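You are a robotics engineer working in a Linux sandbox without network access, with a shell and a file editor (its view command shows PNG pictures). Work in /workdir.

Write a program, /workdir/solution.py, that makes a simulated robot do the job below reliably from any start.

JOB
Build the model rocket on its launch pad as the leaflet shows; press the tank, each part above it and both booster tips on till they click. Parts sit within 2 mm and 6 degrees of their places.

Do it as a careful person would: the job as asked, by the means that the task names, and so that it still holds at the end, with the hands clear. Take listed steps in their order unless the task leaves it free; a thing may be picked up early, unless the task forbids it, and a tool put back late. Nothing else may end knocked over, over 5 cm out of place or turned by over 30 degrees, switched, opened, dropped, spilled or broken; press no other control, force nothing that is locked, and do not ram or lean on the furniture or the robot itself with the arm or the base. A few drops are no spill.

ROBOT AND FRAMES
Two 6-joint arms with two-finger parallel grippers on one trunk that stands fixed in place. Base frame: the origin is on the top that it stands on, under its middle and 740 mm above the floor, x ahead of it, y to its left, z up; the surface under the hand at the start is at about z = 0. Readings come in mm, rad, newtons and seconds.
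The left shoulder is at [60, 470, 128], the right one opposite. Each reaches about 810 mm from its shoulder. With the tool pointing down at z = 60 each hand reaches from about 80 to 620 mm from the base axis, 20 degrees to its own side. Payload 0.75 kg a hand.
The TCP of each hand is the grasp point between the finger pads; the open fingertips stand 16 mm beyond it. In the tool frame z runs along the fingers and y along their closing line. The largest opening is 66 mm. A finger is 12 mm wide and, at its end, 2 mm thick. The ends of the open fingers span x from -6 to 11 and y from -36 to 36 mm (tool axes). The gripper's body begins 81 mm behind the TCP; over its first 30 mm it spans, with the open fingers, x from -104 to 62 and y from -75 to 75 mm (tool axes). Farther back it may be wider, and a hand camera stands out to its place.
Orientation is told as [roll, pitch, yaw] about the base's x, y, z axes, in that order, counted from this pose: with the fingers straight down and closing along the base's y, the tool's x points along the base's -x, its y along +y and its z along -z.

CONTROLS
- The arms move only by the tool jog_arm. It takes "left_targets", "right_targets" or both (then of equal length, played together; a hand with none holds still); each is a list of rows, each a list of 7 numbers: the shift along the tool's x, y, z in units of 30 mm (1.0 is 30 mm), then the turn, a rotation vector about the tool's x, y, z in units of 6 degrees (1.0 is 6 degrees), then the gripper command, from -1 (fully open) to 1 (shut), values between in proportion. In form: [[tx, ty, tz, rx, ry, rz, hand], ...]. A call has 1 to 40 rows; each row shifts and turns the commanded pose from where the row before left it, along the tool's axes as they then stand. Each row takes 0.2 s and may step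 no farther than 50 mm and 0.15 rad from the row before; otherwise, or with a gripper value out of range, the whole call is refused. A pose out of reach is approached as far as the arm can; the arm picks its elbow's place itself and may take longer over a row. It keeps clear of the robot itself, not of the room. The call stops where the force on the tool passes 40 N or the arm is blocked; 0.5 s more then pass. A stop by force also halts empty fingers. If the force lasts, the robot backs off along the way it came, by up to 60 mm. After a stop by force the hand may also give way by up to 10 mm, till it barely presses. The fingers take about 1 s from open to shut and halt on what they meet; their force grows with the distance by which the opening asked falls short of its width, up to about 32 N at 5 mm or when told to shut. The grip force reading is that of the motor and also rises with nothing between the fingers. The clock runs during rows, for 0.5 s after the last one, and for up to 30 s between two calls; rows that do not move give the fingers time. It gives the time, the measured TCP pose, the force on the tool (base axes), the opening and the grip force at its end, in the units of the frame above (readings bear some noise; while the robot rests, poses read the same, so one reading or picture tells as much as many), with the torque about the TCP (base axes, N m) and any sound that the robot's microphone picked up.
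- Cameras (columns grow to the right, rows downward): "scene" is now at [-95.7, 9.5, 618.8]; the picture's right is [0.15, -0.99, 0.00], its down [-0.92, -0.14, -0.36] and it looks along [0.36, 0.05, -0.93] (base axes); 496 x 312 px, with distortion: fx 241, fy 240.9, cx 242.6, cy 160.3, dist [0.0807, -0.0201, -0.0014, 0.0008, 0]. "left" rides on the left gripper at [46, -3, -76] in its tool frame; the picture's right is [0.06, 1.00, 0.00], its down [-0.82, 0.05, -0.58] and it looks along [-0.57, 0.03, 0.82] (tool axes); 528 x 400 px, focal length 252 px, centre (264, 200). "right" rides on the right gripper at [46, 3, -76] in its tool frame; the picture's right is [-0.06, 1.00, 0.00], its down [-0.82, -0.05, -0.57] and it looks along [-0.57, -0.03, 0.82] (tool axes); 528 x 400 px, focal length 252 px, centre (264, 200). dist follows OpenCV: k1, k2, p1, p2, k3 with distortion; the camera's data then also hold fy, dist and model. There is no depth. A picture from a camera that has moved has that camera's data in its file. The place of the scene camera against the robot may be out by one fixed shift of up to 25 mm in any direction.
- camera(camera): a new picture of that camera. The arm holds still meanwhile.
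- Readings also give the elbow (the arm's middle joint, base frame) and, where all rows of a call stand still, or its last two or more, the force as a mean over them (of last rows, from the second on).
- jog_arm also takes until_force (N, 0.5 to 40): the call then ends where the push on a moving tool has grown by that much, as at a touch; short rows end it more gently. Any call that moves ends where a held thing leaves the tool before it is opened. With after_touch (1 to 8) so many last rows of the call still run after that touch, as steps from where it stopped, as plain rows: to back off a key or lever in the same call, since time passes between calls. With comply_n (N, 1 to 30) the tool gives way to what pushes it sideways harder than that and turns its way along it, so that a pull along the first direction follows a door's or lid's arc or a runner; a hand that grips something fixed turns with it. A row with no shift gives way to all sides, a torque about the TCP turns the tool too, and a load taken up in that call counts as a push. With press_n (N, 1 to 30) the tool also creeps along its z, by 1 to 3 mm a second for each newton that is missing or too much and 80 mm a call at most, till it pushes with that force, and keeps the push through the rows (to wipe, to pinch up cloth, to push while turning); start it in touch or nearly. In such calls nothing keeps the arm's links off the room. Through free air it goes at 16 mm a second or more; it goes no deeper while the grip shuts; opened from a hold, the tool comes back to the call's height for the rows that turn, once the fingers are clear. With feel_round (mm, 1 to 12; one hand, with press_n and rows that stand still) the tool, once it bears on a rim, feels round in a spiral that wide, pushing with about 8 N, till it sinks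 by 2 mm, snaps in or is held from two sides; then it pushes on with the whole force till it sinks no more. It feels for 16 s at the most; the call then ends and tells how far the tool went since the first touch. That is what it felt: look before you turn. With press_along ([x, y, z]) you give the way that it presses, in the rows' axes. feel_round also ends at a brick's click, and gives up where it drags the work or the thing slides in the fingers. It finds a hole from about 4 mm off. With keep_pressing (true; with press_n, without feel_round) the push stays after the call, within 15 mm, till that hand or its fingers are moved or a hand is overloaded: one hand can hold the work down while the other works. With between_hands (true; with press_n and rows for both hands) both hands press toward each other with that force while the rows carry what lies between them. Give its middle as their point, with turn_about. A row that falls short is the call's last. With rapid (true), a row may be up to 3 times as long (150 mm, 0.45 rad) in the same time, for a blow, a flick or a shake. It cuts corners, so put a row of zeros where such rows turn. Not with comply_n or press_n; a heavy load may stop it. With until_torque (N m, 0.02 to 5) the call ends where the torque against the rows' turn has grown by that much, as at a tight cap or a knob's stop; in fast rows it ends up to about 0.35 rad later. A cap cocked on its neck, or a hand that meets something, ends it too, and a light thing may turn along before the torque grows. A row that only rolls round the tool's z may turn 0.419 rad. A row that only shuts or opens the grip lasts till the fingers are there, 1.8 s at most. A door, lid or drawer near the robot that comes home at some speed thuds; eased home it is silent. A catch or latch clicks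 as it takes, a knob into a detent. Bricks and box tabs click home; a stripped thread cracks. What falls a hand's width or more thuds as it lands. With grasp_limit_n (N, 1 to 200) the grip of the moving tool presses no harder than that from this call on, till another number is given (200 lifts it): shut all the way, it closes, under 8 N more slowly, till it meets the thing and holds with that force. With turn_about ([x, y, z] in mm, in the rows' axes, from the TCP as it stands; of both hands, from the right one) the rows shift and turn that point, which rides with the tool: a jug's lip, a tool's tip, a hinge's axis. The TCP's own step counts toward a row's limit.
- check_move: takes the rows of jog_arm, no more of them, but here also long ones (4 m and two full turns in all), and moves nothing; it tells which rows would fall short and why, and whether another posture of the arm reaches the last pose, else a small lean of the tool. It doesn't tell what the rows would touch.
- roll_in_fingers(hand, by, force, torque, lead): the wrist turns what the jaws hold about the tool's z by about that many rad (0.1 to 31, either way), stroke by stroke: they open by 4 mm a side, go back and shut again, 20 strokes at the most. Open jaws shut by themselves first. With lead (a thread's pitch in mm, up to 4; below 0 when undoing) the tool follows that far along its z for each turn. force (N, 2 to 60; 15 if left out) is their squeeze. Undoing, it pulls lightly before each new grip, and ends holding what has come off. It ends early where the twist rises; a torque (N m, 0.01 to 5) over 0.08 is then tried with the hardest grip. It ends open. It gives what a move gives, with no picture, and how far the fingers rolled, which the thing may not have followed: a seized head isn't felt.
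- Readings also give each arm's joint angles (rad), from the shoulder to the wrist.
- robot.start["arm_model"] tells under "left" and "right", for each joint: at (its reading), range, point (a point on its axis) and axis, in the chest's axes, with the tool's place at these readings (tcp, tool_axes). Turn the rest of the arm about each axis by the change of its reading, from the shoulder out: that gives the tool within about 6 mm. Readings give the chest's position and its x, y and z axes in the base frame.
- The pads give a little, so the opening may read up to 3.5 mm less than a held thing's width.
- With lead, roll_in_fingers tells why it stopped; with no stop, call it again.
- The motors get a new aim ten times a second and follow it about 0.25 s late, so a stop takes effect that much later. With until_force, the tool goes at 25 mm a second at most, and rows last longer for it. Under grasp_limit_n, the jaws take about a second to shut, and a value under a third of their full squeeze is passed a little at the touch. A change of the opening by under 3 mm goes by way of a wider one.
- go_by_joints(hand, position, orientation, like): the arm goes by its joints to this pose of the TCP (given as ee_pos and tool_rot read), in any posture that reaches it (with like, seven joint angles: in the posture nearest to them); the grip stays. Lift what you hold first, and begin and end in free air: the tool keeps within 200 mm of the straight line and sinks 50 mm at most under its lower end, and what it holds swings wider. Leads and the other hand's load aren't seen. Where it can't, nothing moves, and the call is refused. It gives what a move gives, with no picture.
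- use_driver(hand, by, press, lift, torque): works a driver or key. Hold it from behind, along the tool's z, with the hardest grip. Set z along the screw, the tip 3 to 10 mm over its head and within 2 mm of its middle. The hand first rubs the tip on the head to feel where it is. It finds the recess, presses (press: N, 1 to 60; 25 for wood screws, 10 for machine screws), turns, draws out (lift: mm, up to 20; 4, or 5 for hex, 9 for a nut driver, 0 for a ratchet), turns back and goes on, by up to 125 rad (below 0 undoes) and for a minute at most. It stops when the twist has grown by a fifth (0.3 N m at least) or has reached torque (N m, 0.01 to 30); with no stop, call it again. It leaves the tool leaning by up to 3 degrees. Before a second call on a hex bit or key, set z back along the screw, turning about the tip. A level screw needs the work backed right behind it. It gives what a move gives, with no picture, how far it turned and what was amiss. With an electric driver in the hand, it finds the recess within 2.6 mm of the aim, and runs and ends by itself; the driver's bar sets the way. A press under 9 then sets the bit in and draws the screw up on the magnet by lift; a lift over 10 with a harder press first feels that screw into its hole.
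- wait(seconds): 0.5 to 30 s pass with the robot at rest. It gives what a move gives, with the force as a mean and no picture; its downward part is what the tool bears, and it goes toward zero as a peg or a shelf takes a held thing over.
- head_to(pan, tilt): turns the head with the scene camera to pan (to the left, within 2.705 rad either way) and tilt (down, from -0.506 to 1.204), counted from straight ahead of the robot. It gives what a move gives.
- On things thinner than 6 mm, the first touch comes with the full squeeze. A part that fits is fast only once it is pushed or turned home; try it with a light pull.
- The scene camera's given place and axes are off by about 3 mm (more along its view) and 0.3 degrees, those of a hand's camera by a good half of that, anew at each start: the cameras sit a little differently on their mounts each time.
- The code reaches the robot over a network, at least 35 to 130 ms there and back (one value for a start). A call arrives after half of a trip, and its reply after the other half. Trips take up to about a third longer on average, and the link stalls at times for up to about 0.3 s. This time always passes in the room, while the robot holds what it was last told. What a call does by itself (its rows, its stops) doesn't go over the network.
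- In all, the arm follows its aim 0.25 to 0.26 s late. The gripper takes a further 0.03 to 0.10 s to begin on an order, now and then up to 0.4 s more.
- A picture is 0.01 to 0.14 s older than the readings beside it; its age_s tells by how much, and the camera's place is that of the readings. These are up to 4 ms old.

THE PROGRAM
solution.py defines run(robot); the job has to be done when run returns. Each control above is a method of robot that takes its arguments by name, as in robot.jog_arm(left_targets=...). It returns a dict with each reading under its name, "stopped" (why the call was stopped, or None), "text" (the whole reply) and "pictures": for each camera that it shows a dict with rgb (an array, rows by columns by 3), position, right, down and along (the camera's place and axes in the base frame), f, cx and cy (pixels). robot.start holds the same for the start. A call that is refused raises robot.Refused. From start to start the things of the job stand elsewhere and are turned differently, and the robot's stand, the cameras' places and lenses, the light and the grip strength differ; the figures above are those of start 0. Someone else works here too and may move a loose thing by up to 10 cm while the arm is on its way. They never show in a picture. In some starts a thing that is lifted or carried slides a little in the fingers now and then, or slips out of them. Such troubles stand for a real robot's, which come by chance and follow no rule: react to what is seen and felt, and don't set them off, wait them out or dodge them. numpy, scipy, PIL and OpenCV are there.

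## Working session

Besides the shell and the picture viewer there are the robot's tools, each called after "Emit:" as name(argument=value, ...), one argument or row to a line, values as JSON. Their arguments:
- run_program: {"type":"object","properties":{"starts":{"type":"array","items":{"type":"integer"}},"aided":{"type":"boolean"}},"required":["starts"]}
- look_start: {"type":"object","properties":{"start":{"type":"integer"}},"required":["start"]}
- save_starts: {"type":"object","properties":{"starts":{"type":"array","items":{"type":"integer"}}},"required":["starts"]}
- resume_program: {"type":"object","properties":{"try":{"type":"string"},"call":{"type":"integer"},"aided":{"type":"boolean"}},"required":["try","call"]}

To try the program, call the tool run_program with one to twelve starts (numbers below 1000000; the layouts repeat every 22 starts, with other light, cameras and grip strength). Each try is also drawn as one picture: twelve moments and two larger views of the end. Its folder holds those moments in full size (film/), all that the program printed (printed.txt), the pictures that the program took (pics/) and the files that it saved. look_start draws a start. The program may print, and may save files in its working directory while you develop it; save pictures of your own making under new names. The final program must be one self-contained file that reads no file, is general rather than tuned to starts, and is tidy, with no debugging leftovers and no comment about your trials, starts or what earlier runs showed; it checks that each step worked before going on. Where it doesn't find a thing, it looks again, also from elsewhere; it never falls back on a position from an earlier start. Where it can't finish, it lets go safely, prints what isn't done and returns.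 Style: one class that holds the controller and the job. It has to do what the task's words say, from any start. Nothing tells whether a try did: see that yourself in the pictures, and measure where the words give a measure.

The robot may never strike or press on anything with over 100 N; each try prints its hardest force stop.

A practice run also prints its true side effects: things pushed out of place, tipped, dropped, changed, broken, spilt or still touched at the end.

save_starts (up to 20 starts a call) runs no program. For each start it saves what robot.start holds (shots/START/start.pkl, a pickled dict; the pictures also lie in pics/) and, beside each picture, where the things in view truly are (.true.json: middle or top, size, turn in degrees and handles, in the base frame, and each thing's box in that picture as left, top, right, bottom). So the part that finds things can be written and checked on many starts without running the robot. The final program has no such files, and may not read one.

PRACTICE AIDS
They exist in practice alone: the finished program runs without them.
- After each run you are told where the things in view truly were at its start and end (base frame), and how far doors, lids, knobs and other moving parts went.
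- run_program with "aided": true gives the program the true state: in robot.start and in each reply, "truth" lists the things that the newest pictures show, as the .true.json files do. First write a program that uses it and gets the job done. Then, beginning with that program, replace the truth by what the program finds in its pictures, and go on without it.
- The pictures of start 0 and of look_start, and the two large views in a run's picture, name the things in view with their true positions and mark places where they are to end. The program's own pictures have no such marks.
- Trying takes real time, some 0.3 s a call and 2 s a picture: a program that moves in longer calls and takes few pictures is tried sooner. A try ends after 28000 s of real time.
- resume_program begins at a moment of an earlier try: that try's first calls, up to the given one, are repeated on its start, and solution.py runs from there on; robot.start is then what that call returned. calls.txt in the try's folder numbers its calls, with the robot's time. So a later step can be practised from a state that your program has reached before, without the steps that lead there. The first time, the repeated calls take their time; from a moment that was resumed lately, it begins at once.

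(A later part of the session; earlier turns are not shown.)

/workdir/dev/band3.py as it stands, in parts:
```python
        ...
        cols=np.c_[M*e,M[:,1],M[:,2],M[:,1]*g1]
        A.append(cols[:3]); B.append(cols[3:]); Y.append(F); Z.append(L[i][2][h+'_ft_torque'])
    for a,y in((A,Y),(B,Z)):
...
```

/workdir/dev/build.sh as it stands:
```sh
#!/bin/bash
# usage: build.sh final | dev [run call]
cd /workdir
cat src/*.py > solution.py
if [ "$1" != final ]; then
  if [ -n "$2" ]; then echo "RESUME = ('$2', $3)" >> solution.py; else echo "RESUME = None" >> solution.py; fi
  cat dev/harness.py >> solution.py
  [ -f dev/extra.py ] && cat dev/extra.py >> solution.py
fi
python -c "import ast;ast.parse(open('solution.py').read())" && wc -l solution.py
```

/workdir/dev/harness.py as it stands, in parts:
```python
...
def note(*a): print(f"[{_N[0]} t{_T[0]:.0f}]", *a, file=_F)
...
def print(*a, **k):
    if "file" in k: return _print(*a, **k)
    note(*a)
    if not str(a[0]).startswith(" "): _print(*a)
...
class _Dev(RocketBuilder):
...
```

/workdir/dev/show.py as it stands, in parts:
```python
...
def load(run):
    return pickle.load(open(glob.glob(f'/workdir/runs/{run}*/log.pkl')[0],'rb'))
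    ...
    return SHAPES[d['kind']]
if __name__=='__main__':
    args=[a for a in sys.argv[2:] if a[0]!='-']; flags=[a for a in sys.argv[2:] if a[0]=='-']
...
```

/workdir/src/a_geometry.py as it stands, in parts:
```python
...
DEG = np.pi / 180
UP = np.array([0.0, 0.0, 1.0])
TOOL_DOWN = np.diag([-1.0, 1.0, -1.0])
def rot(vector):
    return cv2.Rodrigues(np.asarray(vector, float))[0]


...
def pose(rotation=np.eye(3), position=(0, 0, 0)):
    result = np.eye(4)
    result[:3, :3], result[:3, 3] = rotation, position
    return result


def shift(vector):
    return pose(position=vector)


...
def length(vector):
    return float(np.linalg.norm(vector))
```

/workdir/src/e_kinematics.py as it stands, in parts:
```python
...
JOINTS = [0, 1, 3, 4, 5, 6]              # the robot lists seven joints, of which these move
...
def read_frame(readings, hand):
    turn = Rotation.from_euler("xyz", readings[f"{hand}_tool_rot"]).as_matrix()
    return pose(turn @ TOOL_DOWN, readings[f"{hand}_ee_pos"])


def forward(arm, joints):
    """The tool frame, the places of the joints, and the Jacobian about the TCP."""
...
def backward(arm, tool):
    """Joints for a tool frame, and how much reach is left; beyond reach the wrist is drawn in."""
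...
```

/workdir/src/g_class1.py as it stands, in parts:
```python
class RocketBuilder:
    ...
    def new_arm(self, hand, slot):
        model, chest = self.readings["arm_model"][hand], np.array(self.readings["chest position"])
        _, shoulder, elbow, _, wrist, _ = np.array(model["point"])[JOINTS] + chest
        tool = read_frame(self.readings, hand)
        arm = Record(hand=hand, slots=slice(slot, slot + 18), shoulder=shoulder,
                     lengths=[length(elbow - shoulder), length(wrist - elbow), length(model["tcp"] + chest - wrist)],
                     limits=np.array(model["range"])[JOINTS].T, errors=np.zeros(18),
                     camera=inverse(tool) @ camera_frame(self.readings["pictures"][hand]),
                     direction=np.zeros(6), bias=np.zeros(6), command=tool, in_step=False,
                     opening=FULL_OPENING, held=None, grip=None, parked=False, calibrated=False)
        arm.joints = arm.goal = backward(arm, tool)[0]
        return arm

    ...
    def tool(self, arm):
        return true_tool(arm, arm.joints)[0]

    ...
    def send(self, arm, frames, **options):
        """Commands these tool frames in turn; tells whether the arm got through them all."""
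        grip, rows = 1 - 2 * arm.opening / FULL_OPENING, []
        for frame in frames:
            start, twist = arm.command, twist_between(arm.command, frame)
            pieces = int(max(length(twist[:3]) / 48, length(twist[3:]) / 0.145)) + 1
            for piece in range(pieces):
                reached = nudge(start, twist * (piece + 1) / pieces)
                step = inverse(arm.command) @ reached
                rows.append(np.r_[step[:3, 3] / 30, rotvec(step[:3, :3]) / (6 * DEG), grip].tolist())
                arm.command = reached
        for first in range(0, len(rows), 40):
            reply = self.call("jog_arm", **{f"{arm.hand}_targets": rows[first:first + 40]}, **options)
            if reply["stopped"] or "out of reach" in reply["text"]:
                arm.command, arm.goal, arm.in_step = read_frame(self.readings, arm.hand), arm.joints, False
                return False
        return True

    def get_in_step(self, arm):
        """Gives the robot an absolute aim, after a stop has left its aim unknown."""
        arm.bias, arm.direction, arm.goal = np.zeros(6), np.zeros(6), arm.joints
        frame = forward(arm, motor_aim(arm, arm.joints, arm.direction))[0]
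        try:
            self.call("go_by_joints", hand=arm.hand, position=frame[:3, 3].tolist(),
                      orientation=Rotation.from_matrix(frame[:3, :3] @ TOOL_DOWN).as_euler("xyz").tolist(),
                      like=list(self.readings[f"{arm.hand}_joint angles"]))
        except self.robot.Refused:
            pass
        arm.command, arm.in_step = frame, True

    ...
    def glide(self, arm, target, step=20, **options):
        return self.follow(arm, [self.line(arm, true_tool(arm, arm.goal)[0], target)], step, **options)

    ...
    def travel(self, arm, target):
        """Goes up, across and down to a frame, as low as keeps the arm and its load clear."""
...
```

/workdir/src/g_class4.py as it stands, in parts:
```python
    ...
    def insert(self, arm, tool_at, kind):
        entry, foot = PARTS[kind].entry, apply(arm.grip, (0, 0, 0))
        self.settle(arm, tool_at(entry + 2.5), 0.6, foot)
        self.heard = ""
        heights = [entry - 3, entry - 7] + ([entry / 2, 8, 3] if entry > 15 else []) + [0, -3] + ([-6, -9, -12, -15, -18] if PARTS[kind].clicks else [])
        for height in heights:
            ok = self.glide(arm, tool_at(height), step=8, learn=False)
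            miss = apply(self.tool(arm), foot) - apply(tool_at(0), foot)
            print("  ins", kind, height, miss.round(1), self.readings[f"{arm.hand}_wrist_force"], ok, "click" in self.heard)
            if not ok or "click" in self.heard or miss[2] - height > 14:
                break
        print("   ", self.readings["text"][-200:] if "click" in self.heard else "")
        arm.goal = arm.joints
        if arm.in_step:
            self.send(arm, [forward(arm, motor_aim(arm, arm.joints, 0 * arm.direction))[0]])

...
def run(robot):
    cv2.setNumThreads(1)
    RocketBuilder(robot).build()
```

View /workdir/pics/show.png

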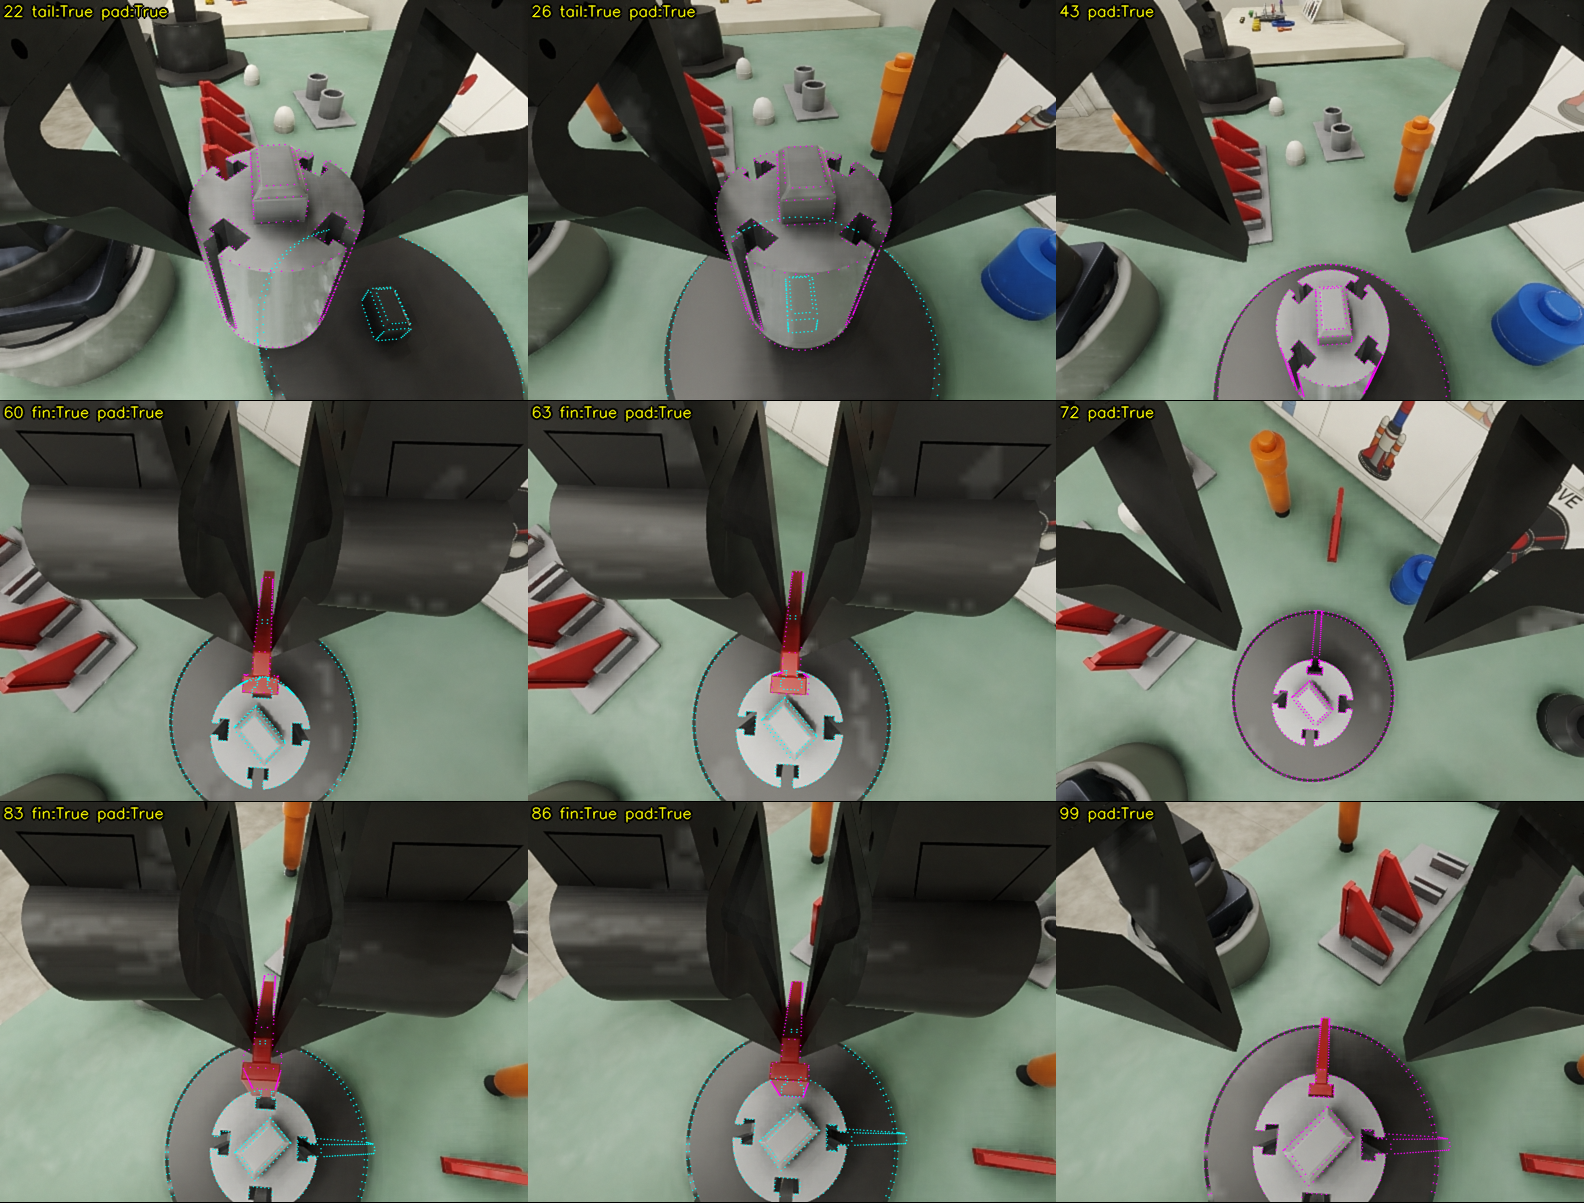

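```bash
cd /workdir/dev; cat > aims.py <<'E'
from show import *
def arms_of(n):
    s=pickle.load(open(f'/workdir/shots/{n%20}/start.pkl','rb')); out={}
    for hand in('left','right'):
        model, chest = s["arm_model"][hand], np.array(s["chest position"])
        _, shoulder, elbow, _, wrist, _ = np.array(model["point"])[JOINTS] + chest
        out[hand]=Record(shoulder=shoulder,lengths=[length(elbow - shoulder), length(wrist - elbow), length(model["tcp"] + chest - wrist)])
    return out
def replay(run):
    log=load(run); arms=arms_of(int(run.split('start')[1])); cmd={}; last={}; out=[]
    for e in log:
        if e[0]!='call': continue
        _,n,name,k,r=e
        if name=='go_by_joints': cmd[k['hand']]=pose(Rotation.from_euler('xyz',k['orientation']).as_matrix()@TOOL_DOWN,k['position'])
        if name=='jog_arm':
            h='left' if 'left_targets' in k else 'right'; rows=k[h+'_targets']
            if h not in cmd: continue
            for row in rows: cmd[h]=cmd[h]@pose(rot(np.array(row[3:6])*6*DEG),np.array(row[:3])*30)
            q=backward(arms[h],read_frame(r,h))[0]; a=backward(arms[h],cmd[h])[0]
            out.append(Record(n=n,hand=h,q=q,aim=a,dq=q-last.get(h,q),rows=len(rows),F=np.array(r[h+'_wrist_force']),M=np.array(r[h+'_ft_torque']),arm=arms[h])); last[h]=q
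    return out
if __name__=='__main__':
    np.set_printoptions(precision=1,formatter={'float':lambda x:'%6.1f'%x})
    for c in replay(sys.argv[1]):
        if int(sys.argv[2])<=c.n<=int(sys.argv[3]):
            J=forward(c.arm,c.q)[2]; tau=J[:3].T@c.F/1000+J[3:].T@c.M
            print(c.n,c.rows,'dq',c.dq*1000,'aim-q',(c.aim-c.q)*1000,'F',c.F,'tau',tau)
E
python aims.py 009_start2 23 39; python aims.py 009_start2 62 68; python aims.py 009_start1 146 160
```

```text
23 5 dq [-158.4    8.5   10.7   30.7  -20.4 -187.2] aim-q [  -3.6  -10.6   -8.7    1.5   -6.3    2.9] F [  -3.7   -6.3   -1.3] tau [   0.8    0.7    2.5    0.3    1.3    0.1]
24 2 dq [  -0.7    4.4   13.3    6.3  -29.5    2.7] aim-q [  -2.6   -7.1   -4.2   -2.8   -0.5   12.1] F [   0.3    1.7    2.8] tau [   0.2   -1.2   -1.3   -0.1   -0.3   -0.2]
25 2 dq [  -0.2    4.3    0.8    0.1    7.0    1.0] aim-q [   0.6  -10.2   -3.3   -8.8    2.2   11.8] F [  -0.1    0.7    2.6] tau [   0.2   -1.2   -1.1    0.1   -0.2   -0.1]
27 2 dq [   0.2    6.9    3.3   -6.3   -9.0    0.3] aim-q [   1.3  -10.4    2.0   -2.1  -10.1    5.2] F [   1.0    1.3    3.0] tau [  -0.2   -1.2   -1.3   -0.0   -0.3   -0.0]
28 2 dq [   0.8   -0.5    5.0    3.8  -10.4    2.9] aim-q [   1.0  -19.0    0.7    1.4   -3.7   -2.9] F [   1.6    5.5    1.9] tau [  -0.1   -0.9   -2.3    0.1   -1.1    0.0]
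29 2 dq [  -0.5    0.3    6.7    1.8    0.4   -2.7] aim-q [  -0.9  -24.2   -5.3    0.6    4.1   -3.0] F [   1.9    8.8   -1.0] tau [   0.1    0.0   -2.6    0.2   -1.7    0.0]
30 2 dq [  -0.4   -3.3    0.8   -3.6    6.3   -1.9] aim-q [  -1.1  -27.9  -21.5    3.8   -0.2   -2.3] F [  -0.2   -0.6   -6.8] tau [   0.1    2.9    2.3   -0.0    0.3   -0.0]
31 2 dq [   0.2    0.9   -4.4    1.8   -7.4   -0.1] aim-q [  -0.4  -10.2  -20.9    4.1   -0.4   -2.2] F [  -2.2   -8.8   -1.3] tau [   0.0    1.1    3.5   -0.2    2.0   -0.0]
32 2 dq [   0.3    7.3    1.5    4.3  -13.6    0.8] aim-q [  -0.6   -6.6   -2.5    1.3   -1.0   -3.7] F [   0.5    2.6    5.1] tau [   0.1   -2.1   -2.2    0.1   -0.5    0.0]
33 2 dq [  -0.1    0.1    4.4    2.5  -14.3   -2.4] aim-q [  -0.5   -1.0   -0.4   -0.9    1.2   -1.8] F [   0.6    0.3    8.4] tau [  -0.3   -3.4   -2.4    0.0   -0.1    0.1]
34 2 dq [  -0.5    0.5    1.5    3.1   -8.7   -2.9] aim-q [   0.1    2.8    2.7   -3.7    0.9    0.7] F [   0.2    1.2   10.1] tau [  -0.0   -4.2   -3.2    0.1   -0.3    0.1]
35 2 dq [   0.6    1.0    1.5   -0.9   -9.8    0.6] aim-q [  -0.4    4.8    4.3   -2.6    4.7   -0.1] F [   0.7    3.4   11.5] tau [   0.0   -5.0   -4.5    0.1   -0.9    0.0]
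36 2 dq [   0.5    2.1    4.9    1.2  -19.2    0.5] aim-q [  -0.9   10.3    6.8   -3.4    8.9   -1.3] F [   0.7    5.0   12.3] tau [   0.2   -5.4   -5.2    0.2   -1.3    0.0]
37 2 dq [  -0.5    8.7    5.2    2.8   -8.5   -3.1] aim-q [  -0.3    6.2    6.0   -5.9    8.5    1.4] F [   0.4    3.3   10.1] tau [   0.1   -4.6   -4.2    0.3   -1.0    0.1]
38 2 dq [   0.0    0.6    0.6    0.1   -1.2   -0.2] aim-q [  -0.3   10.3    9.7   -5.8    0.7    1.1] F [  -0.1    2.1   14.3] tau [   0.2   -6.2   -4.8    0.3   -0.7    0.1]
39 1 dq [   0.2   -0.3    0.4   -0.7   -0.1   -1.3] aim-q [   1.9  -19.5  -14.4    2.2    0.3    4.0] F [   0.8   -0.7   -1.4] tau [  -0.3    0.5    0.4   -0.2   -0.0   -0.1]
62 2 dq [   0.6   -0.6   20.5   -0.0  -29.5    0.9] aim-q [   0.1   -3.5  -13.2   -6.4    7.5    3.5] F [   0.9   -2.2    3.6] tau [   0.2   -1.7   -1.6   -0.2   -0.4   -0.1]
64 2 dq [  18.7   -4.6   42.5  -58.6  -43.6   33.3] aim-q [   4.7  -33.3   -6.8   -3.5    0.5    4.3] F [   5.6  -15.1   -0.9] tau [   0.7    0.4   -3.5   -0.3   -3.1   -0.1]
65 2 dq [   0.0   -0.7   15.2   -0.8  -23.2    3.8] aim-q [  -0.4   -5.6   -7.4   -2.5    6.5    7.3] F [   0.1    1.5    4.3] tau [   0.4   -2.3   -1.1   -0.1    0.1   -0.1]
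66 2 dq [   1.5   -0.2    2.2   -7.1   -4.2    7.0] aim-q [  -1.7    1.0   -1.1    2.8   -0.2    4.3] F [   1.2   -2.6    9.9] tau [   0.3   -4.9   -3.6   -0.7   -0.5   -0.1]
67 4 dq [   5.1  -11.3   25.9  -17.5  -40.2   21.4] aim-q [  -5.9   29.8   11.8   13.8  -12.8    3.4] F [   2.3    0.4   24.1] tau [   1.1  -12.0   -7.4   -1.3   -0.2   -0.0]
68 1 dq [  -0.7   -0.7    0.5    0.1   -0.1   -0.8] aim-q [   1.0  -18.5  -15.2   -2.5    4.7   -0.6] F [   1.9   -4.4    0.1] tau [   0.3   -0.3   -1.4   -0.1   -1.1   -0.0]
146 2 dq [  -0.1   -6.6   35.8   -1.9  -34.7   -0.6] aim-q [  -5.9  -19.1  -29.2   -3.0   14.2   -1.6] F [   5.3  -17.7    1.9] tau [   0.2   -1.1   -4.4    0.1   -3.5    0.1]
148 2 dq [ -11.7   17.7    0.7   19.6    1.6    4.8] aim-q [  -1.8   -3.1  -23.0   -3.0    4.2    8.1] F [  -1.6    9.6   -0.1] tau [   0.6    0.3    2.2    0.1    2.0   -0.1]
149 2 dq [   2.8   -2.2   -6.8   -4.8   -1.2   -0.5] aim-q [   7.2  -34.7  -14.5   -4.7    1.1    3.9] F [   0.4   -1.1   -6.0] tau [   0.1    2.8    1.2    0.1   -0.6   -0.0]
150 2 dq [   1.1   -5.9   -1.4   -1.0   -1.1    1.4] aim-q [   6.3  -33.4   -7.2   -2.5   -1.4    0.0] F [   3.1  -15.4    0.5] tau [  -0.4   -0.4   -3.4   -0.2   -3.0   -0.1]
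151 2 dq [  -0.4   -3.1    3.6    1.1   -3.2   -1.3] aim-q [   3.1  -31.2   -4.1   -0.9   -1.2   -2.7] F [   2.9  -13.1   -0.1] tau [  -0.4   -0.3   -3.0   -0.1   -2.8    0.1]
152 2 dq [   0.5   -0.6   11.9    2.1   -1.1   -2.5] aim-q [   0.9  -16.2  -11.4   -2.3   -1.1   -0.7] F [  -2.1    5.5   -1.4] tau [  -0.3    0.7    1.5   -0.1    1.0    0.0]
153 2 dq [  -0.1   10.3   -2.1   -2.7   -7.3    0.1] aim-q [  -2.0  -10.8    4.2   -2.2  -11.4   10.7] F [   0.4    0.7    2.9] tau [   0.4   -1.3   -0.5    0.2    0.3   -0.2]
154 2 dq [   0.1   -0.3   17.5   -1.5  -20.3    1.7] aim-q [  -1.9   -9.3   -2.2   -0.6   -3.5   10.4] F [   1.1   -1.5    4.0] tau [   0.5   -1.9   -1.3    0.2   -0.1   -0.1]
155 4 dq [   0.1    5.9   54.0   -0.7  -61.5    5.9] aim-q [  -0.9   -6.0   -5.6    0.7   -1.6    8.3] F [  -0.1   -0.8    3.9] tau [  -0.0   -1.8   -1.1   -0.1    0.1   -0.1]
156 4 dq [   0.5   14.5   38.3   -0.3  -52.8    1.1] aim-q [  -0.4   -7.4   -3.1    1.1   -2.5   10.5] F [   0.0   -0.5    3.8] tau [   0.0   -1.8   -1.0   -0.1    0.2   -0.1]
157 2 dq [   0.2    6.2    5.1    0.8   -7.7    2.8] aim-q [  -0.3   -9.5    1.4    0.2   -8.5    8.6] F [  -0.2    0.4    4.0] tau [   0.1   -1.8   -0.7   -0.1    0.4   -0.1]
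158 2 dq [  -0.3    2.3    5.3    0.7   -8.4    1.9] aim-q [   0.2   -9.2    1.7   -0.5   -8.3    7.2] F [   0.3   -3.1    5.6] tau [  -0.1   -2.8   -2.0   -0.2   -0.2   -0.1]
159 2 dq [   0.4   -1.0    1.9   -1.1   -2.7    1.4] aim-q [  -0.0   -5.6    5.2    0.6  -13.6    6.2] F [   1.8   -8.6   10.5] tau [  -0.1   -5.5   -4.6   -0.3   -1.0   -0.1]
160 1 dq [  -0.2   -0.2    0.0   -0.0    0.2   -0.2] aim-q [   1.6  -17.6  -15.5   -2.9    2.0    3.9] F [   0.6   -3.9    0.6] tau [  -0.2   -0.4   -1.0   -0.1   -0.6   -0.0]
```

```bash
cd /workdir; cat > dev/extra.py <<'E'
def _exp(s):
    for arm in s.arms: s.travel(arm, None)
    arm = s.arms[0]
    for reach in (400, 490):
        T = pose(rot(UP * -1.4) @ TOOL_DOWN, arm.shoulder * (1, 1, 0) + (reach * np.cos(1.2), -reach * np.sin(1.2), 190))
        s.travel(arm, T); arm.bias[:] = 0
        def st(name, d, n):
            nonlocal T
            for i in range(n):
                T = shift(d) @ T
                s.glide(arm, T, step=15, learn=False)
                miss = s.tool(arm)[:3, 3] - T[:3, 3]
                note(name, reach, (rot(UP * 1.2) @ miss).round(1), ((arm.joints - arm.goal) * 1000).round(1), arm.direction.round(1))
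        out = np.array([np.cos(1.2), -np.sin(1.2), 0]); side = np.cross(UP, out)
        st("down", -2 * UP, 14); st("still", 0 * UP, 4); st("up", 2 * UP, 8); st("in", -1.5 * out, 8); st("out", 1.5 * out, 8); st("side", 1.5 * side, 6); st("back", -1.5 * side, 6)
_Dev.build = _exp
E
dev/build.sh dev
```

```text
1327 solution.py
```

Emit:
run_program(
  starts=[0],
)

```text
start 0: the program ran to its end; ended at 117 s after 114 calls; force stops 0; side effects: none; picture: runs/010_start0/film.png
truly, at the start (base frame, mm): launch pad middle [139.0, -16.0, 18.0], turned -91.0 degrees; tail section middle [155.0, -255.0, 36.0], turned -50.0 degrees; fin middle [77.0, 248.0, 32.0], turned -1.0 degrees; fin middle [76.0, 202.0, 32.0], turned -1.0 degrees; fin middle [76.0, 156.0, 32.0], turned -1.0 degrees; fin middle [75.0, 110.0, 32.0], turned -1.0 degrees; booster middle [252.0, 135.0, 48.0], turned 26.0 degrees; booster middle [-43.0, 296.0, 48.0], turned -6.0 degrees; fuel tank middle [27.0, -206.0, 34.0], turned -91.0 degrees; booster tip middle [317.0, 248.0, 15.0], turned -132.0 degrees; booster tip middle [318.0, 155.0, 15.0], turned -142.0 degrees; stage adapter middle [305.0, -47.0, 16.0], turned -56.0 degrees; upper stage middle [243.0, -130.0, 25.0], turned 90.0 degrees; nose cone middle [167.0, -378.0, 24.0], turned 14.0 degrees; leaflet middle [489.0, 84.0, 133.0], turned -91.0 degrees; booster stand middle [244.0, 245.0, 18.0], turned -90.0 degrees
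truly, at the end (base frame, mm): launch pad middle [139.0, -16.0, 18.0], turned -91.0 degrees; tail section middle [155.0, -255.0, 36.0], turned -50.0 degrees; fin middle [77.0, 248.0, 32.0], turned -1.0 degrees; fin middle [76.0, 202.0, 32.0], turned -1.0 degrees; fin middle [76.0, 156.0, 32.0], turned -1.0 degrees; fin middle [75.0, 110.0, 32.0], turned -1.0 degrees; booster middle [252.0, 135.0, 48.0], turned 26.0 degrees; booster middle [-43.0, 296.0, 48.0], turned -6.0 degrees; fuel tank middle [27.0, -206.0, 34.0], turned -91.0 degrees; booster tip middle [317.0, 248.0, 15.0], turned -132.0 degrees; booster tip middle [318.0, 155.0, 15.0], turned -142.0 degrees; stage adapter middle [305.0, -47.0, 16.0], turned -56.0 degrees; upper stage middle [243.0, -130.0, 25.0], turned 90.0 degrees; nose cone middle [167.0, -378.0, 24.0], turned 14.0 degrees; leaflet middle [489.0, 84.0, 133.0], turned -91.0 degrees; booster stand middle [244.0, 245.0, 18.0], turned -90.0 degrees
```

```bash
cd /workdir; cut -d' ' -f3- runs/010_start0/trace.txt | cut -c1-110 | sed 's/  */ /g'
```

```text
down 400 [-1.5 0.6 -0.2] [ 2.1 -4.8 7.1 -1. -2.1 0.2] [-1. 1. -1. -1. -1. 0.7]
down 400 [ 0.1 0.5 -0.1] [ 2.8 -0.7 1.2 -3.4 -1.9 3.2] [-1. 1. 1. -1. -1. 0.7]
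down 400 [0.4 0.1 0.4] [ 2. 0.1 -1.5 -3.4 0. 3.4] [-1. 1. 1. -1. -1. 0.7]
down 400 [0.7 0.3 1.2] [ 2.5 0.5 -4.7 -3.6 1.9 3.9] [-1. 1. 1. -1. -1. 0.7]
down 400 [0.4 0.2 1.2] [ 2.3 -0.7 -3.1 -3.6 1.4 3.8] [-1. 1. 1. -1. -1. 0.7]
down 400 [0.1 0. 1.2] [ 1.8 -1.7 -1.7 -3.6 1.1 3.3] [-1. 1. 1. -1. -1. 0.7]
down 400 [-0.1 0.2 0.7] [ 2.3 -2.3 0.8 -3.6 -0.8 3.8] [-1. 1. 1. -1. -1. 0.7]
down 400 [-0.5 0.1 0.8] [ 1.9 -3.7 2.3 -3.6 -0.9 3.4] [-1. 1. 1. -1. -1. 0.7]
down 400 [ 0.3 -0.4 0. ] [ 1. -1.3 1.7 -3.8 -3.8 4.5] [-1. 1. 1. -1. -1. 0.7]
down 400 [ 0.7 -0.6 0.7] [ 0.3 -0.2 -2. -3.8 -1. 3.9] [-1. 1. 1. -1. -1. 0.7]
down 400 [ 0.8 -0.8 0.9] [-0.1 -0.2 -2.8 -3.8 -0.3 3.6] [-1. 1. 1. -1. -1. 0.7]
down 400 [ 0.7 -0.9 0.9] [-0.3 -0.3 -2.6 -3.8 -0.4 3.3] [-1. 1. 1. -1. -1. 0.7]
down 400 [ 1.2 -0.8 1.3] [-0.2 0.9 -5.6 -3.8 1.4 3.5] [-1. 1. 1. -1. -1. 0.7]
down 400 [ 0.9 -0.8 0.5] [-0.1 0.3 -2.1 -3.8 -1.5 3.5] [-1. 1. 1. -1. -1. 0.7]
still 400 [ 0.8 -0.8 0.3] [-0.1 0.1 -1.2 -3.8 -2.3 3.6] [-1. 1. 1. -1. -1. 0.7]
still 400 [ 0.7 -0.9 0.1] [-0.5 1.4 -2.2 -3.4 -0.5 3.1] [-1. 1. 1. -1. -1. 0.7]
still 400 [ 0.6 -1. 0. ] [-0.9 0.9 -1.3 -3.4 -1. 2.7] [-1. 1. 1. -1. -1. 0.7]
still 400 [ 0.5 -1.1 -0.2] [-1.1 0.9 -0.6 -3.4 -1.7 2.5] [-1. 1. 1. -1. -1. 0.7]
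up 400 [ 0.2 -0.9 0.2] [-1.6 3.3 -5.2 -1.2 6.2 3.6] [-1. 0.2 -1. -1. 1. 0.7]
up 400 [ 0.1 -0.8 0.2] [-1.1 3.8 -5.8 -2. 7.5 4.2] [-1. -0.5 -1. -1. 1. 0.7]
up 400 [ 0.1 -0.9 1.3] [-1.3 -0.2 -4.1 -2. 4.7 4. ] [-1. -1. -1. -1. 1. 0.7]
up 400 [-0.1 -1.1 1. ] [-1.5 -1.9 -0.8 -2.4 1.2 3.9] [-1. -1. -1. -1. 1. 0.7]
up 400 [-0.7 -1.2 0.9] [-2.2 -1.1 -1.5 -1.6 5. 3.1] [-1. -1. -1. -1. 1. 0.7]
up 400 [-1.1 -1.2 -0. ] [-2.3 -2.2 2.9 -1.6 1.6 3. ] [-1. -1. -1. -1. 1. 0.7]
up 400 [-1.3 -1.3 0.2] [-2.5 -2.1 2.1 -1.4 3.3 2.7] [-1. -1. -1. -1. 1. 0.7]
up 400 [-0.6 -1.2 0.7] [-2. -2. 0.3 -2. 2.1 3.2] [-1. -1. -1. -1. 1. 0.7]
in 400 [-0.2 -1.3 0.7] [-2.8 -4.2 3.3 -1. -4. 2.3] [-1. -1. 1. -1. -0.1 0.7]
in 400 [ 1.2 -1.4 0.9] [-2.9 0.2 -3.3 -1. -1.8 2.2] [-1. -1. 1. -1. -1. 0.7]
in 400 [ 1.1 -1.5 2.1] [-3.1 -1.8 -4.7 -1.4 -0.4 2.1] [-1. -1. 1. -1. -1. 0.7]
in 400 [ 1.6 -1.2 2.3] [-2.4 -0.1 -7.6 -1.4 0.8 2.7] [-1. -1. 1. -1. -1. 0.7]
in 400 [ 0.5 -1.2 1.8] [-2.3 -3.7 -1.1 -1.4 -2. 2.9] [-1. -1. 1. -1. -1. 0.7]
in 400 [ 1.2 -1.4 1.9] [-2.9 -1.3 -4.7 -1.4 -0.9 2.3] [-1. -1. 1. -1. -1. 0.7]
in 400 [ 1.5 -1.2 2.2] [-2.3 -0.4 -6.9 -1.4 0.4 2.9] [-1. -1. 1. -1. -1. 0.7]
in 400 [ 1.2 -1.3 2.6] [-2.6 -1.8 -6.4 -1.4 1.3 2.6] [-1. -1. 1. -1. -1. 0.7]
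out 400 [ 0.2 -1.7 0.7] [-2.5 -2. 0.2 -3.8 -1.6 3.1] [-1. 1. -1. -1. 0. 0.7]
out 400 [-0.6 -1.9 0.1] [-3.2 -2.8 3.3 -3.4 -1.9 2.3] [-1. 1. -1. -1. 1. 0.7]
out 400 [-0.8 -1.7 0.1] [-2.8 -3.6 4.4 -3.4 -2.2 2.7] [-1. 1. -1. -1. 1. 0.7]
out 400 [-1.2 -1.9 -1.1] [-2.8 -2.8 7.5 -4. -3.8 2.8] [-1. 1. -1. -1. 1. 0.7]
out 400 [-0.7 -1.8 -0.2] [-2.2 -3.7 5.5 -4.6 -4. 3.4] [-1. 1. -1. -1. 1. 0.7]
out 400 [-0.5 -1.7 0.5] [-2.1 -2.5 1.7 -4.4 -0.3 3.5] [-1. 1. -1. -1. 1. 0.7]
out 400 [-0.6 -1.7 0.5] [-2.1 -2.9 2.2 -4.4 -0.4 3.4] [-1. 1. -1. -1. 1. 0.7]
out 400 [-1.1 -1.5 0.4] [-1.7 -4.7 5. -4.4 -1.4 3.9] [-1. 1. -1. -1. 1. 0.7]
side 400 [-0.8 -0.5 -0.1] [-0.4 -1.1 1.8 -1.6 1.7 4.8] [ 1. 1. -1. -1. 1. 1.]
side 400 [-0.3 -1.1 0.3] [-2. 0.6 -1.8 -1.6 3.6 3.2] [ 1. 1. -1. -1. 1. 1.]
side 400 [-0. -0.7 0.4] [-0.9 1.3 -3.1 -1.5 4.2 2.3] [ 1. 1. -1. -1. 1. 1.]
side 400 [ 0.1 -0.3 0.2] [ 0.1 1.7 -2.9 -1.5 3.6 3.3] [ 1. 1. -1. -1. 1. 1.]
side 400 [ 0.4 -0.8 0.4] [-1.4 2.8 -5.1 -1.5 4.7 3.8] [ 1. 1. -1. -1. 1. 1.]
side 400 [ 0.2 -1.2 0.5] [-2.2 2.1 -4.4 -1.5 4.8 2.9] [ 1. 1. -1. -1. 1. 1.]
back 400 [ 0.5 -0.9 0.5] [-1.5 3. -5.8 -1.5 5.1 3.7] [-1. 0.9 -0.9 -1. 1. -1. ]
back 400 [ 1. -0.2 0.5] [ 0.1 4.8 -8.2 -1.5 5.7 5.3] [-1. 0.9 -0.8 -1. 1. -1. ]
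back 400 [ 1.1 -0.6 0.4] [-0.5 3.7 -6.3 -2. 3. 4.8] [-1. 0.8 -0.8 -1. 0.9 -1. ]
back 400 [1.1 0.3 0.6] [ 1.7 3.5 -6.8 -2. 3.7 6.9] [-1. 0.8 -0.7 -1. 0.9 -1. ]
back 400 [ 1. -0.1 0.4] [ 0.7 3.3 -5.8 -2. 2.9 6. ] [-1. 0.8 -0.7 -1. 0.9 -1. ]
back 400 [ 1.1 -0.5 0.5] [-0.2 3.7 -6.6 -2. 3.4 5.1] [-1. 0.8 -0.7 -1. 0.9 -1. ]
down 490 [ 1.4 -0.4 0.9] [ -0.6 4.6 -10.5 -0.4 4. -2.6] [-0.7 -1. 1. 0.7 -1. -1. ]
down 490 [ 0.9 -0.3 1.7] [ -0.5 3. -10.5 -0.4 5.6 -2.5] [-0.7 -1. 1. 0.7 -1. -1. ]
down 490 [ 1.2 -0.3 2.4] [ -0.5 4.1 -14.7 -0.4 8.6 -2.5] [-0.7 -1. 1. 0.7 -1. -1. ]
down 490 [ 1.2 -0.3 1.2] [ -0.5 3.7 -10. -0.4 4.4 -2.5] [-0.7 -1. 1. 0.7 -1. -1. ]
down 490 [ 1.5 -0.2 3.2] [ -0.2 4.7 -18.4 -0.6 10.8 -2.2] [-0.7 -1. 1. 0.7 -1. -1. ]
down 490 [ 0.9 -0.3 1.4] [-0.4 2.2 -8.3 -0.4 4.1 -2.4] [-0.7 -1. 1. 0.7 -1. -1. ]
down 490 [ 1.2 -0.4 1.9] [ -0.6 3. -11.2 -0.6 5.3 -2.7] [-0.7 -1. 1. 0.7 -1. -1. ]
down 490 [ 1.2 -0.5 1.8] [ -0.9 3.6 -11.9 -0.4 6.3 -2.9] [-0.7 -1. 1. 0.7 -1. -1. ]
down 490 [ 0.1 -0.3 0.6] [-0.5 -1.2 -0. -0.4 -0.7 -2.5] [-0.7 -1. 1. 0.7 -1. -1. ]
down 490 [ 0.3 -0.3 2.5] [-0.4 -1. -6.7 -0.6 4.7 -2.4] [-0.7 -1. 1. 0.7 -1. -1. ]
down 490 [ 0.7 -0.5 2.4] [-0.7 -1.3 -5.8 -1. 2.3 -2.7] [-0.7 -1. 1. 0.7 -1. -1. ]
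down 490 [ 0.7 -0.6 2.5] [-0.8 -1. -6.7 -1. 2.8 -2.8] [-0.7 -1. 1. 0.7 -1. -1. ]
down 490 [ 0.6 -0.5 1.9] [-0.7 -1. -4.7 -0.8 1.8 -2.7] [-0.7 -0.9 1. 0.7 -1. -1. ]
down 490 [ 0.7 -0.8 0.9] [-1.1 -1.3 -0.8 -1. -2.7 -3.1] [-0.7 -0.8 1. 0.7 -1. -1. ]
still 490 [ 0.6 -0.7 0.9] [-1.1 -1.7 -0.2 -1. -3. -3. ] [-0.7 -0.8 1. 0.7 -1. -1. ]
still 490 [ 0.5 -0.8 0.9] [-1.2 -2.2 0.7 -1. -3.3 -3.2] [-0.7 -0.8 1. 0.7 -1. -1. ]
still 490 [ 0.5 -0.8 0.9] [-1.2 -2.2 0.7 -1. -3.3 -3.2] [-0.7 -0.8 1. 0.7 -1. -1. ]
still 490 [ 0.3 -0.8 1. ] [-1.3 -2.8 1.2 -1. -3.3 -3.3] [-0.7 -0.8 1. 0.7 -1. -1. ]
up 490 [-0.6 -0.7 2.4] [-1.2 -4.1 -1.2 -0.4 3.4 -1.2] [-0.7 -0.9 -1. 0.7 1. -1. ]
up 490 [ 0.2 -0.7 3.4] [-0.9 -3.4 -5.8 -1. 4.3 -0.9] [-0.7 -1. -1. 0.7 1. -1. ]
up 490 [ 0.3 -0.7 3.4] [-1. -2.9 -6.6 -1. 4.6 -1. ] [-0.7 -1. -1. 0.7 1. -1. ]
up 490 [-0.5 -0.6 2.4] [-1. -5.1 0.3 -0.8 0.8 -1. ] [-0.7 -1. -1. 0.7 1. -1. ]
up 490 [-0.2 -0.8 2. ] [-1.4 -4.1 -0. -0.8 0.2 -1.4] [-0.7 -0.9 -1. 0.7 1. -1. ]
up 490 [-0.7 -0.9 1.2] [-1.5 -6. 5.8 -0.8 -3.7 -1.5] [-0.7 -0.8 -1. 0.7 1. -1. ]
up 490 [-1. -0.9 0.5] [-1.4 -7.4 10.4 -0.8 -6.9 -1.5] [-0.7 -0.7 -1. 0.7 1. -1. ]
up 490 [-0.5 -0.9 4.7] [-1.4 -7.1 -4. -1.4 4.3 -1.4] [-0.7 -0.5 -1. 0.7 1. -1. ]
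in 490 [ 0.9 -0.9 2.6] [-1.5 0.2 -9. -1. 3.9 -1.5] [-0.7 -1. 1. 0.7 -1. -1. ]
in 490 [ 0.8 -0.9 1.3] [-1.8 2.8 -8.9 -0.2 5.1 -1.8] [-0.7 -1. 1. 0.7 -1. -1. ]
in 490 [ 0.8 -1. 1.2] [-1.9 2.6 -8.3 -0.2 4.7 -1.9] [-0.7 -1. 1. 0.7 -1. -1. ]
in 490 [ 1.2 -1. 0.4] [-2. 4.3 -8.3 -0.2 3. -2. ] [-0.7 -1. 1. 0.7 -1. -1. ]
in 490 [ 1.1 -1.1 0.3] [-2.2 3.6 -6.8 -0.2 2.2 -2.2] [-0.7 -1. 1. 0.7 -1. -1. ]
in 490 [ 1.4 -0.8 0.5] [-1.7 4.9 -9.5 -0.2 3.6 -1.7] [-0.7 -1. 1. 0.7 -1. -1. ]
in 490 [ 1.5 -1. 0.5] [-1.8 3.9 -7.9 -0.6 1.1 -1.8] [-0.7 -1. 1. 0.7 -1. -1. ]
in 490 [ 2.1 -1.2 0.9] [ -2.3 6.1 -12.7 -0.6 3.7 -2.4] [-0.7 -1. 1. 0.7 -1. -1. ]
out 490 [ 0.4 -0.5 -0.5] [-1.9 1.4 -0.5 2. -1.2 -1.9] [-0.7 1. -1. 0.7 1. -1. ]
out 490 [-0. -0.5 -0.7] [-2.1 1.2 0.3 2.4 -0. -2.1] [-0.7 1. -1. 0.7 1. -1. ]
out 490 [ 0.3 -0.8 -1. ] [-2.6 2.6 -0.8 2.4 -0.2 -2.6] [-0.7 1. -1. 0.7 1. -1. ]
out 490 [-0.3 -0.6 -0.4] [-2.3 0.2 1. 2.4 0.4 -2.2] [-0.7 1. -1. 0.7 1. -1. ]
out 490 [-0.2 -0.6 0. ] [-2.2 0.3 -0.6 2.4 1.8 -2.1] [-0.7 1. -1. 0.7 1. -1. ]
out 490 [-0.8 -0.7 -0.3] [-2.4 -2.2 4.5 2.4 -0.8 -2.4] [-0.7 1. -1. 0.7 1. -1. ]
out 490 [-0.1 -1. 0.6] [-2.9 1.2 -4. 2.4 4.3 -2.8] [-0.7 1. -1. 0.7 1. -1. ]
out 490 [ 0. -0.8 0.2] [-2.6 1.4 -3. 2.4 3.1 -2.5] [-0.7 1. -1. 0.7 1. -1. ]
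side 490 [ 0.1 -0.6 0.9] [-2.3 2. -6.3 2.4 5.8 -4.2] [ 1. 1. -1. 0.7 1. 1. ]
side 490 [ 0.2 -1.5 0.7] [-4.1 2.5 -6.4 2.4 5.5 -4. ] [ 1. 1. -1. 0.7 1. 1. ]
side 490 [ 0.4 -0.9 0.4] [-2.7 3.3 -6.7 2.4 5. -4.7] [ 1. 1. -1. 0.7 1. 1. ]
side 490 [ 0.4 -0.4 0.3] [-1.9 3.3 -6.3 2.4 4.6 -3.8] [ 1. 1. -1. 0.7 1. 1. ]
side 490 [ 0.7 -0.7 0.6] [-2.3 4.5 -9.4 2.4 6.4 -4.2] [ 1. 1. -1. 0.7 1. 1. ]
side 490 [ 1.2 -0.7 0.2] [-2.5 2.8 -5.3 2.5 -0.1 -4.4] [ 1. 1. -1. 0.7 1. 1. ]
back 490 [ 1.3 -0.3 0.2] [-2.1 3.1 -5.8 3.5 -0.2 -2. ] [-1. 0.9 -0.9 0.7 1. -1. ]
back 490 [1.2 0.2 0.1] [-1. 3. -5.2 3.5 -0.6 -0.9] [-1. 0.9 -0.8 0.7 0.9 -1. ]
back 490 [0.9 0.5 0.3] [-0. 5.1 -9.3 2.4 5.8 0.1] [-1. 0.8 -0.7 0.7 0.9 -1. ]
back 490 [0.5 0.7 0. ] [ 0.4 4.3 -7. 2.6 5.2 0.5] [-1. 0.8 -0.7 0.7 0.9 -1. ]
back 490 [ 0.2 -0.2 0.2] [-1.7 4.6 -8.2 3. 8.1 -1.6] [-1. 0.8 -0.6 0.7 0.9 -1. ]
back 490 [0.3 0.8 0.2] [ 0.6 3.5 -6.4 2.6 5.5 0.7] [-1. 0.8 -0.6 0.7 0.8 -1. ]
errors [0. 0. 0. 0. 0. 0. 0. 0. 0. 0. 0. 0. 0. 0. 0. 0. 0. 0.] [0. 0. 0. 0. 0. 0. 0. 0. 0. 0. 0. 0. 0. 0. 0. 0
```

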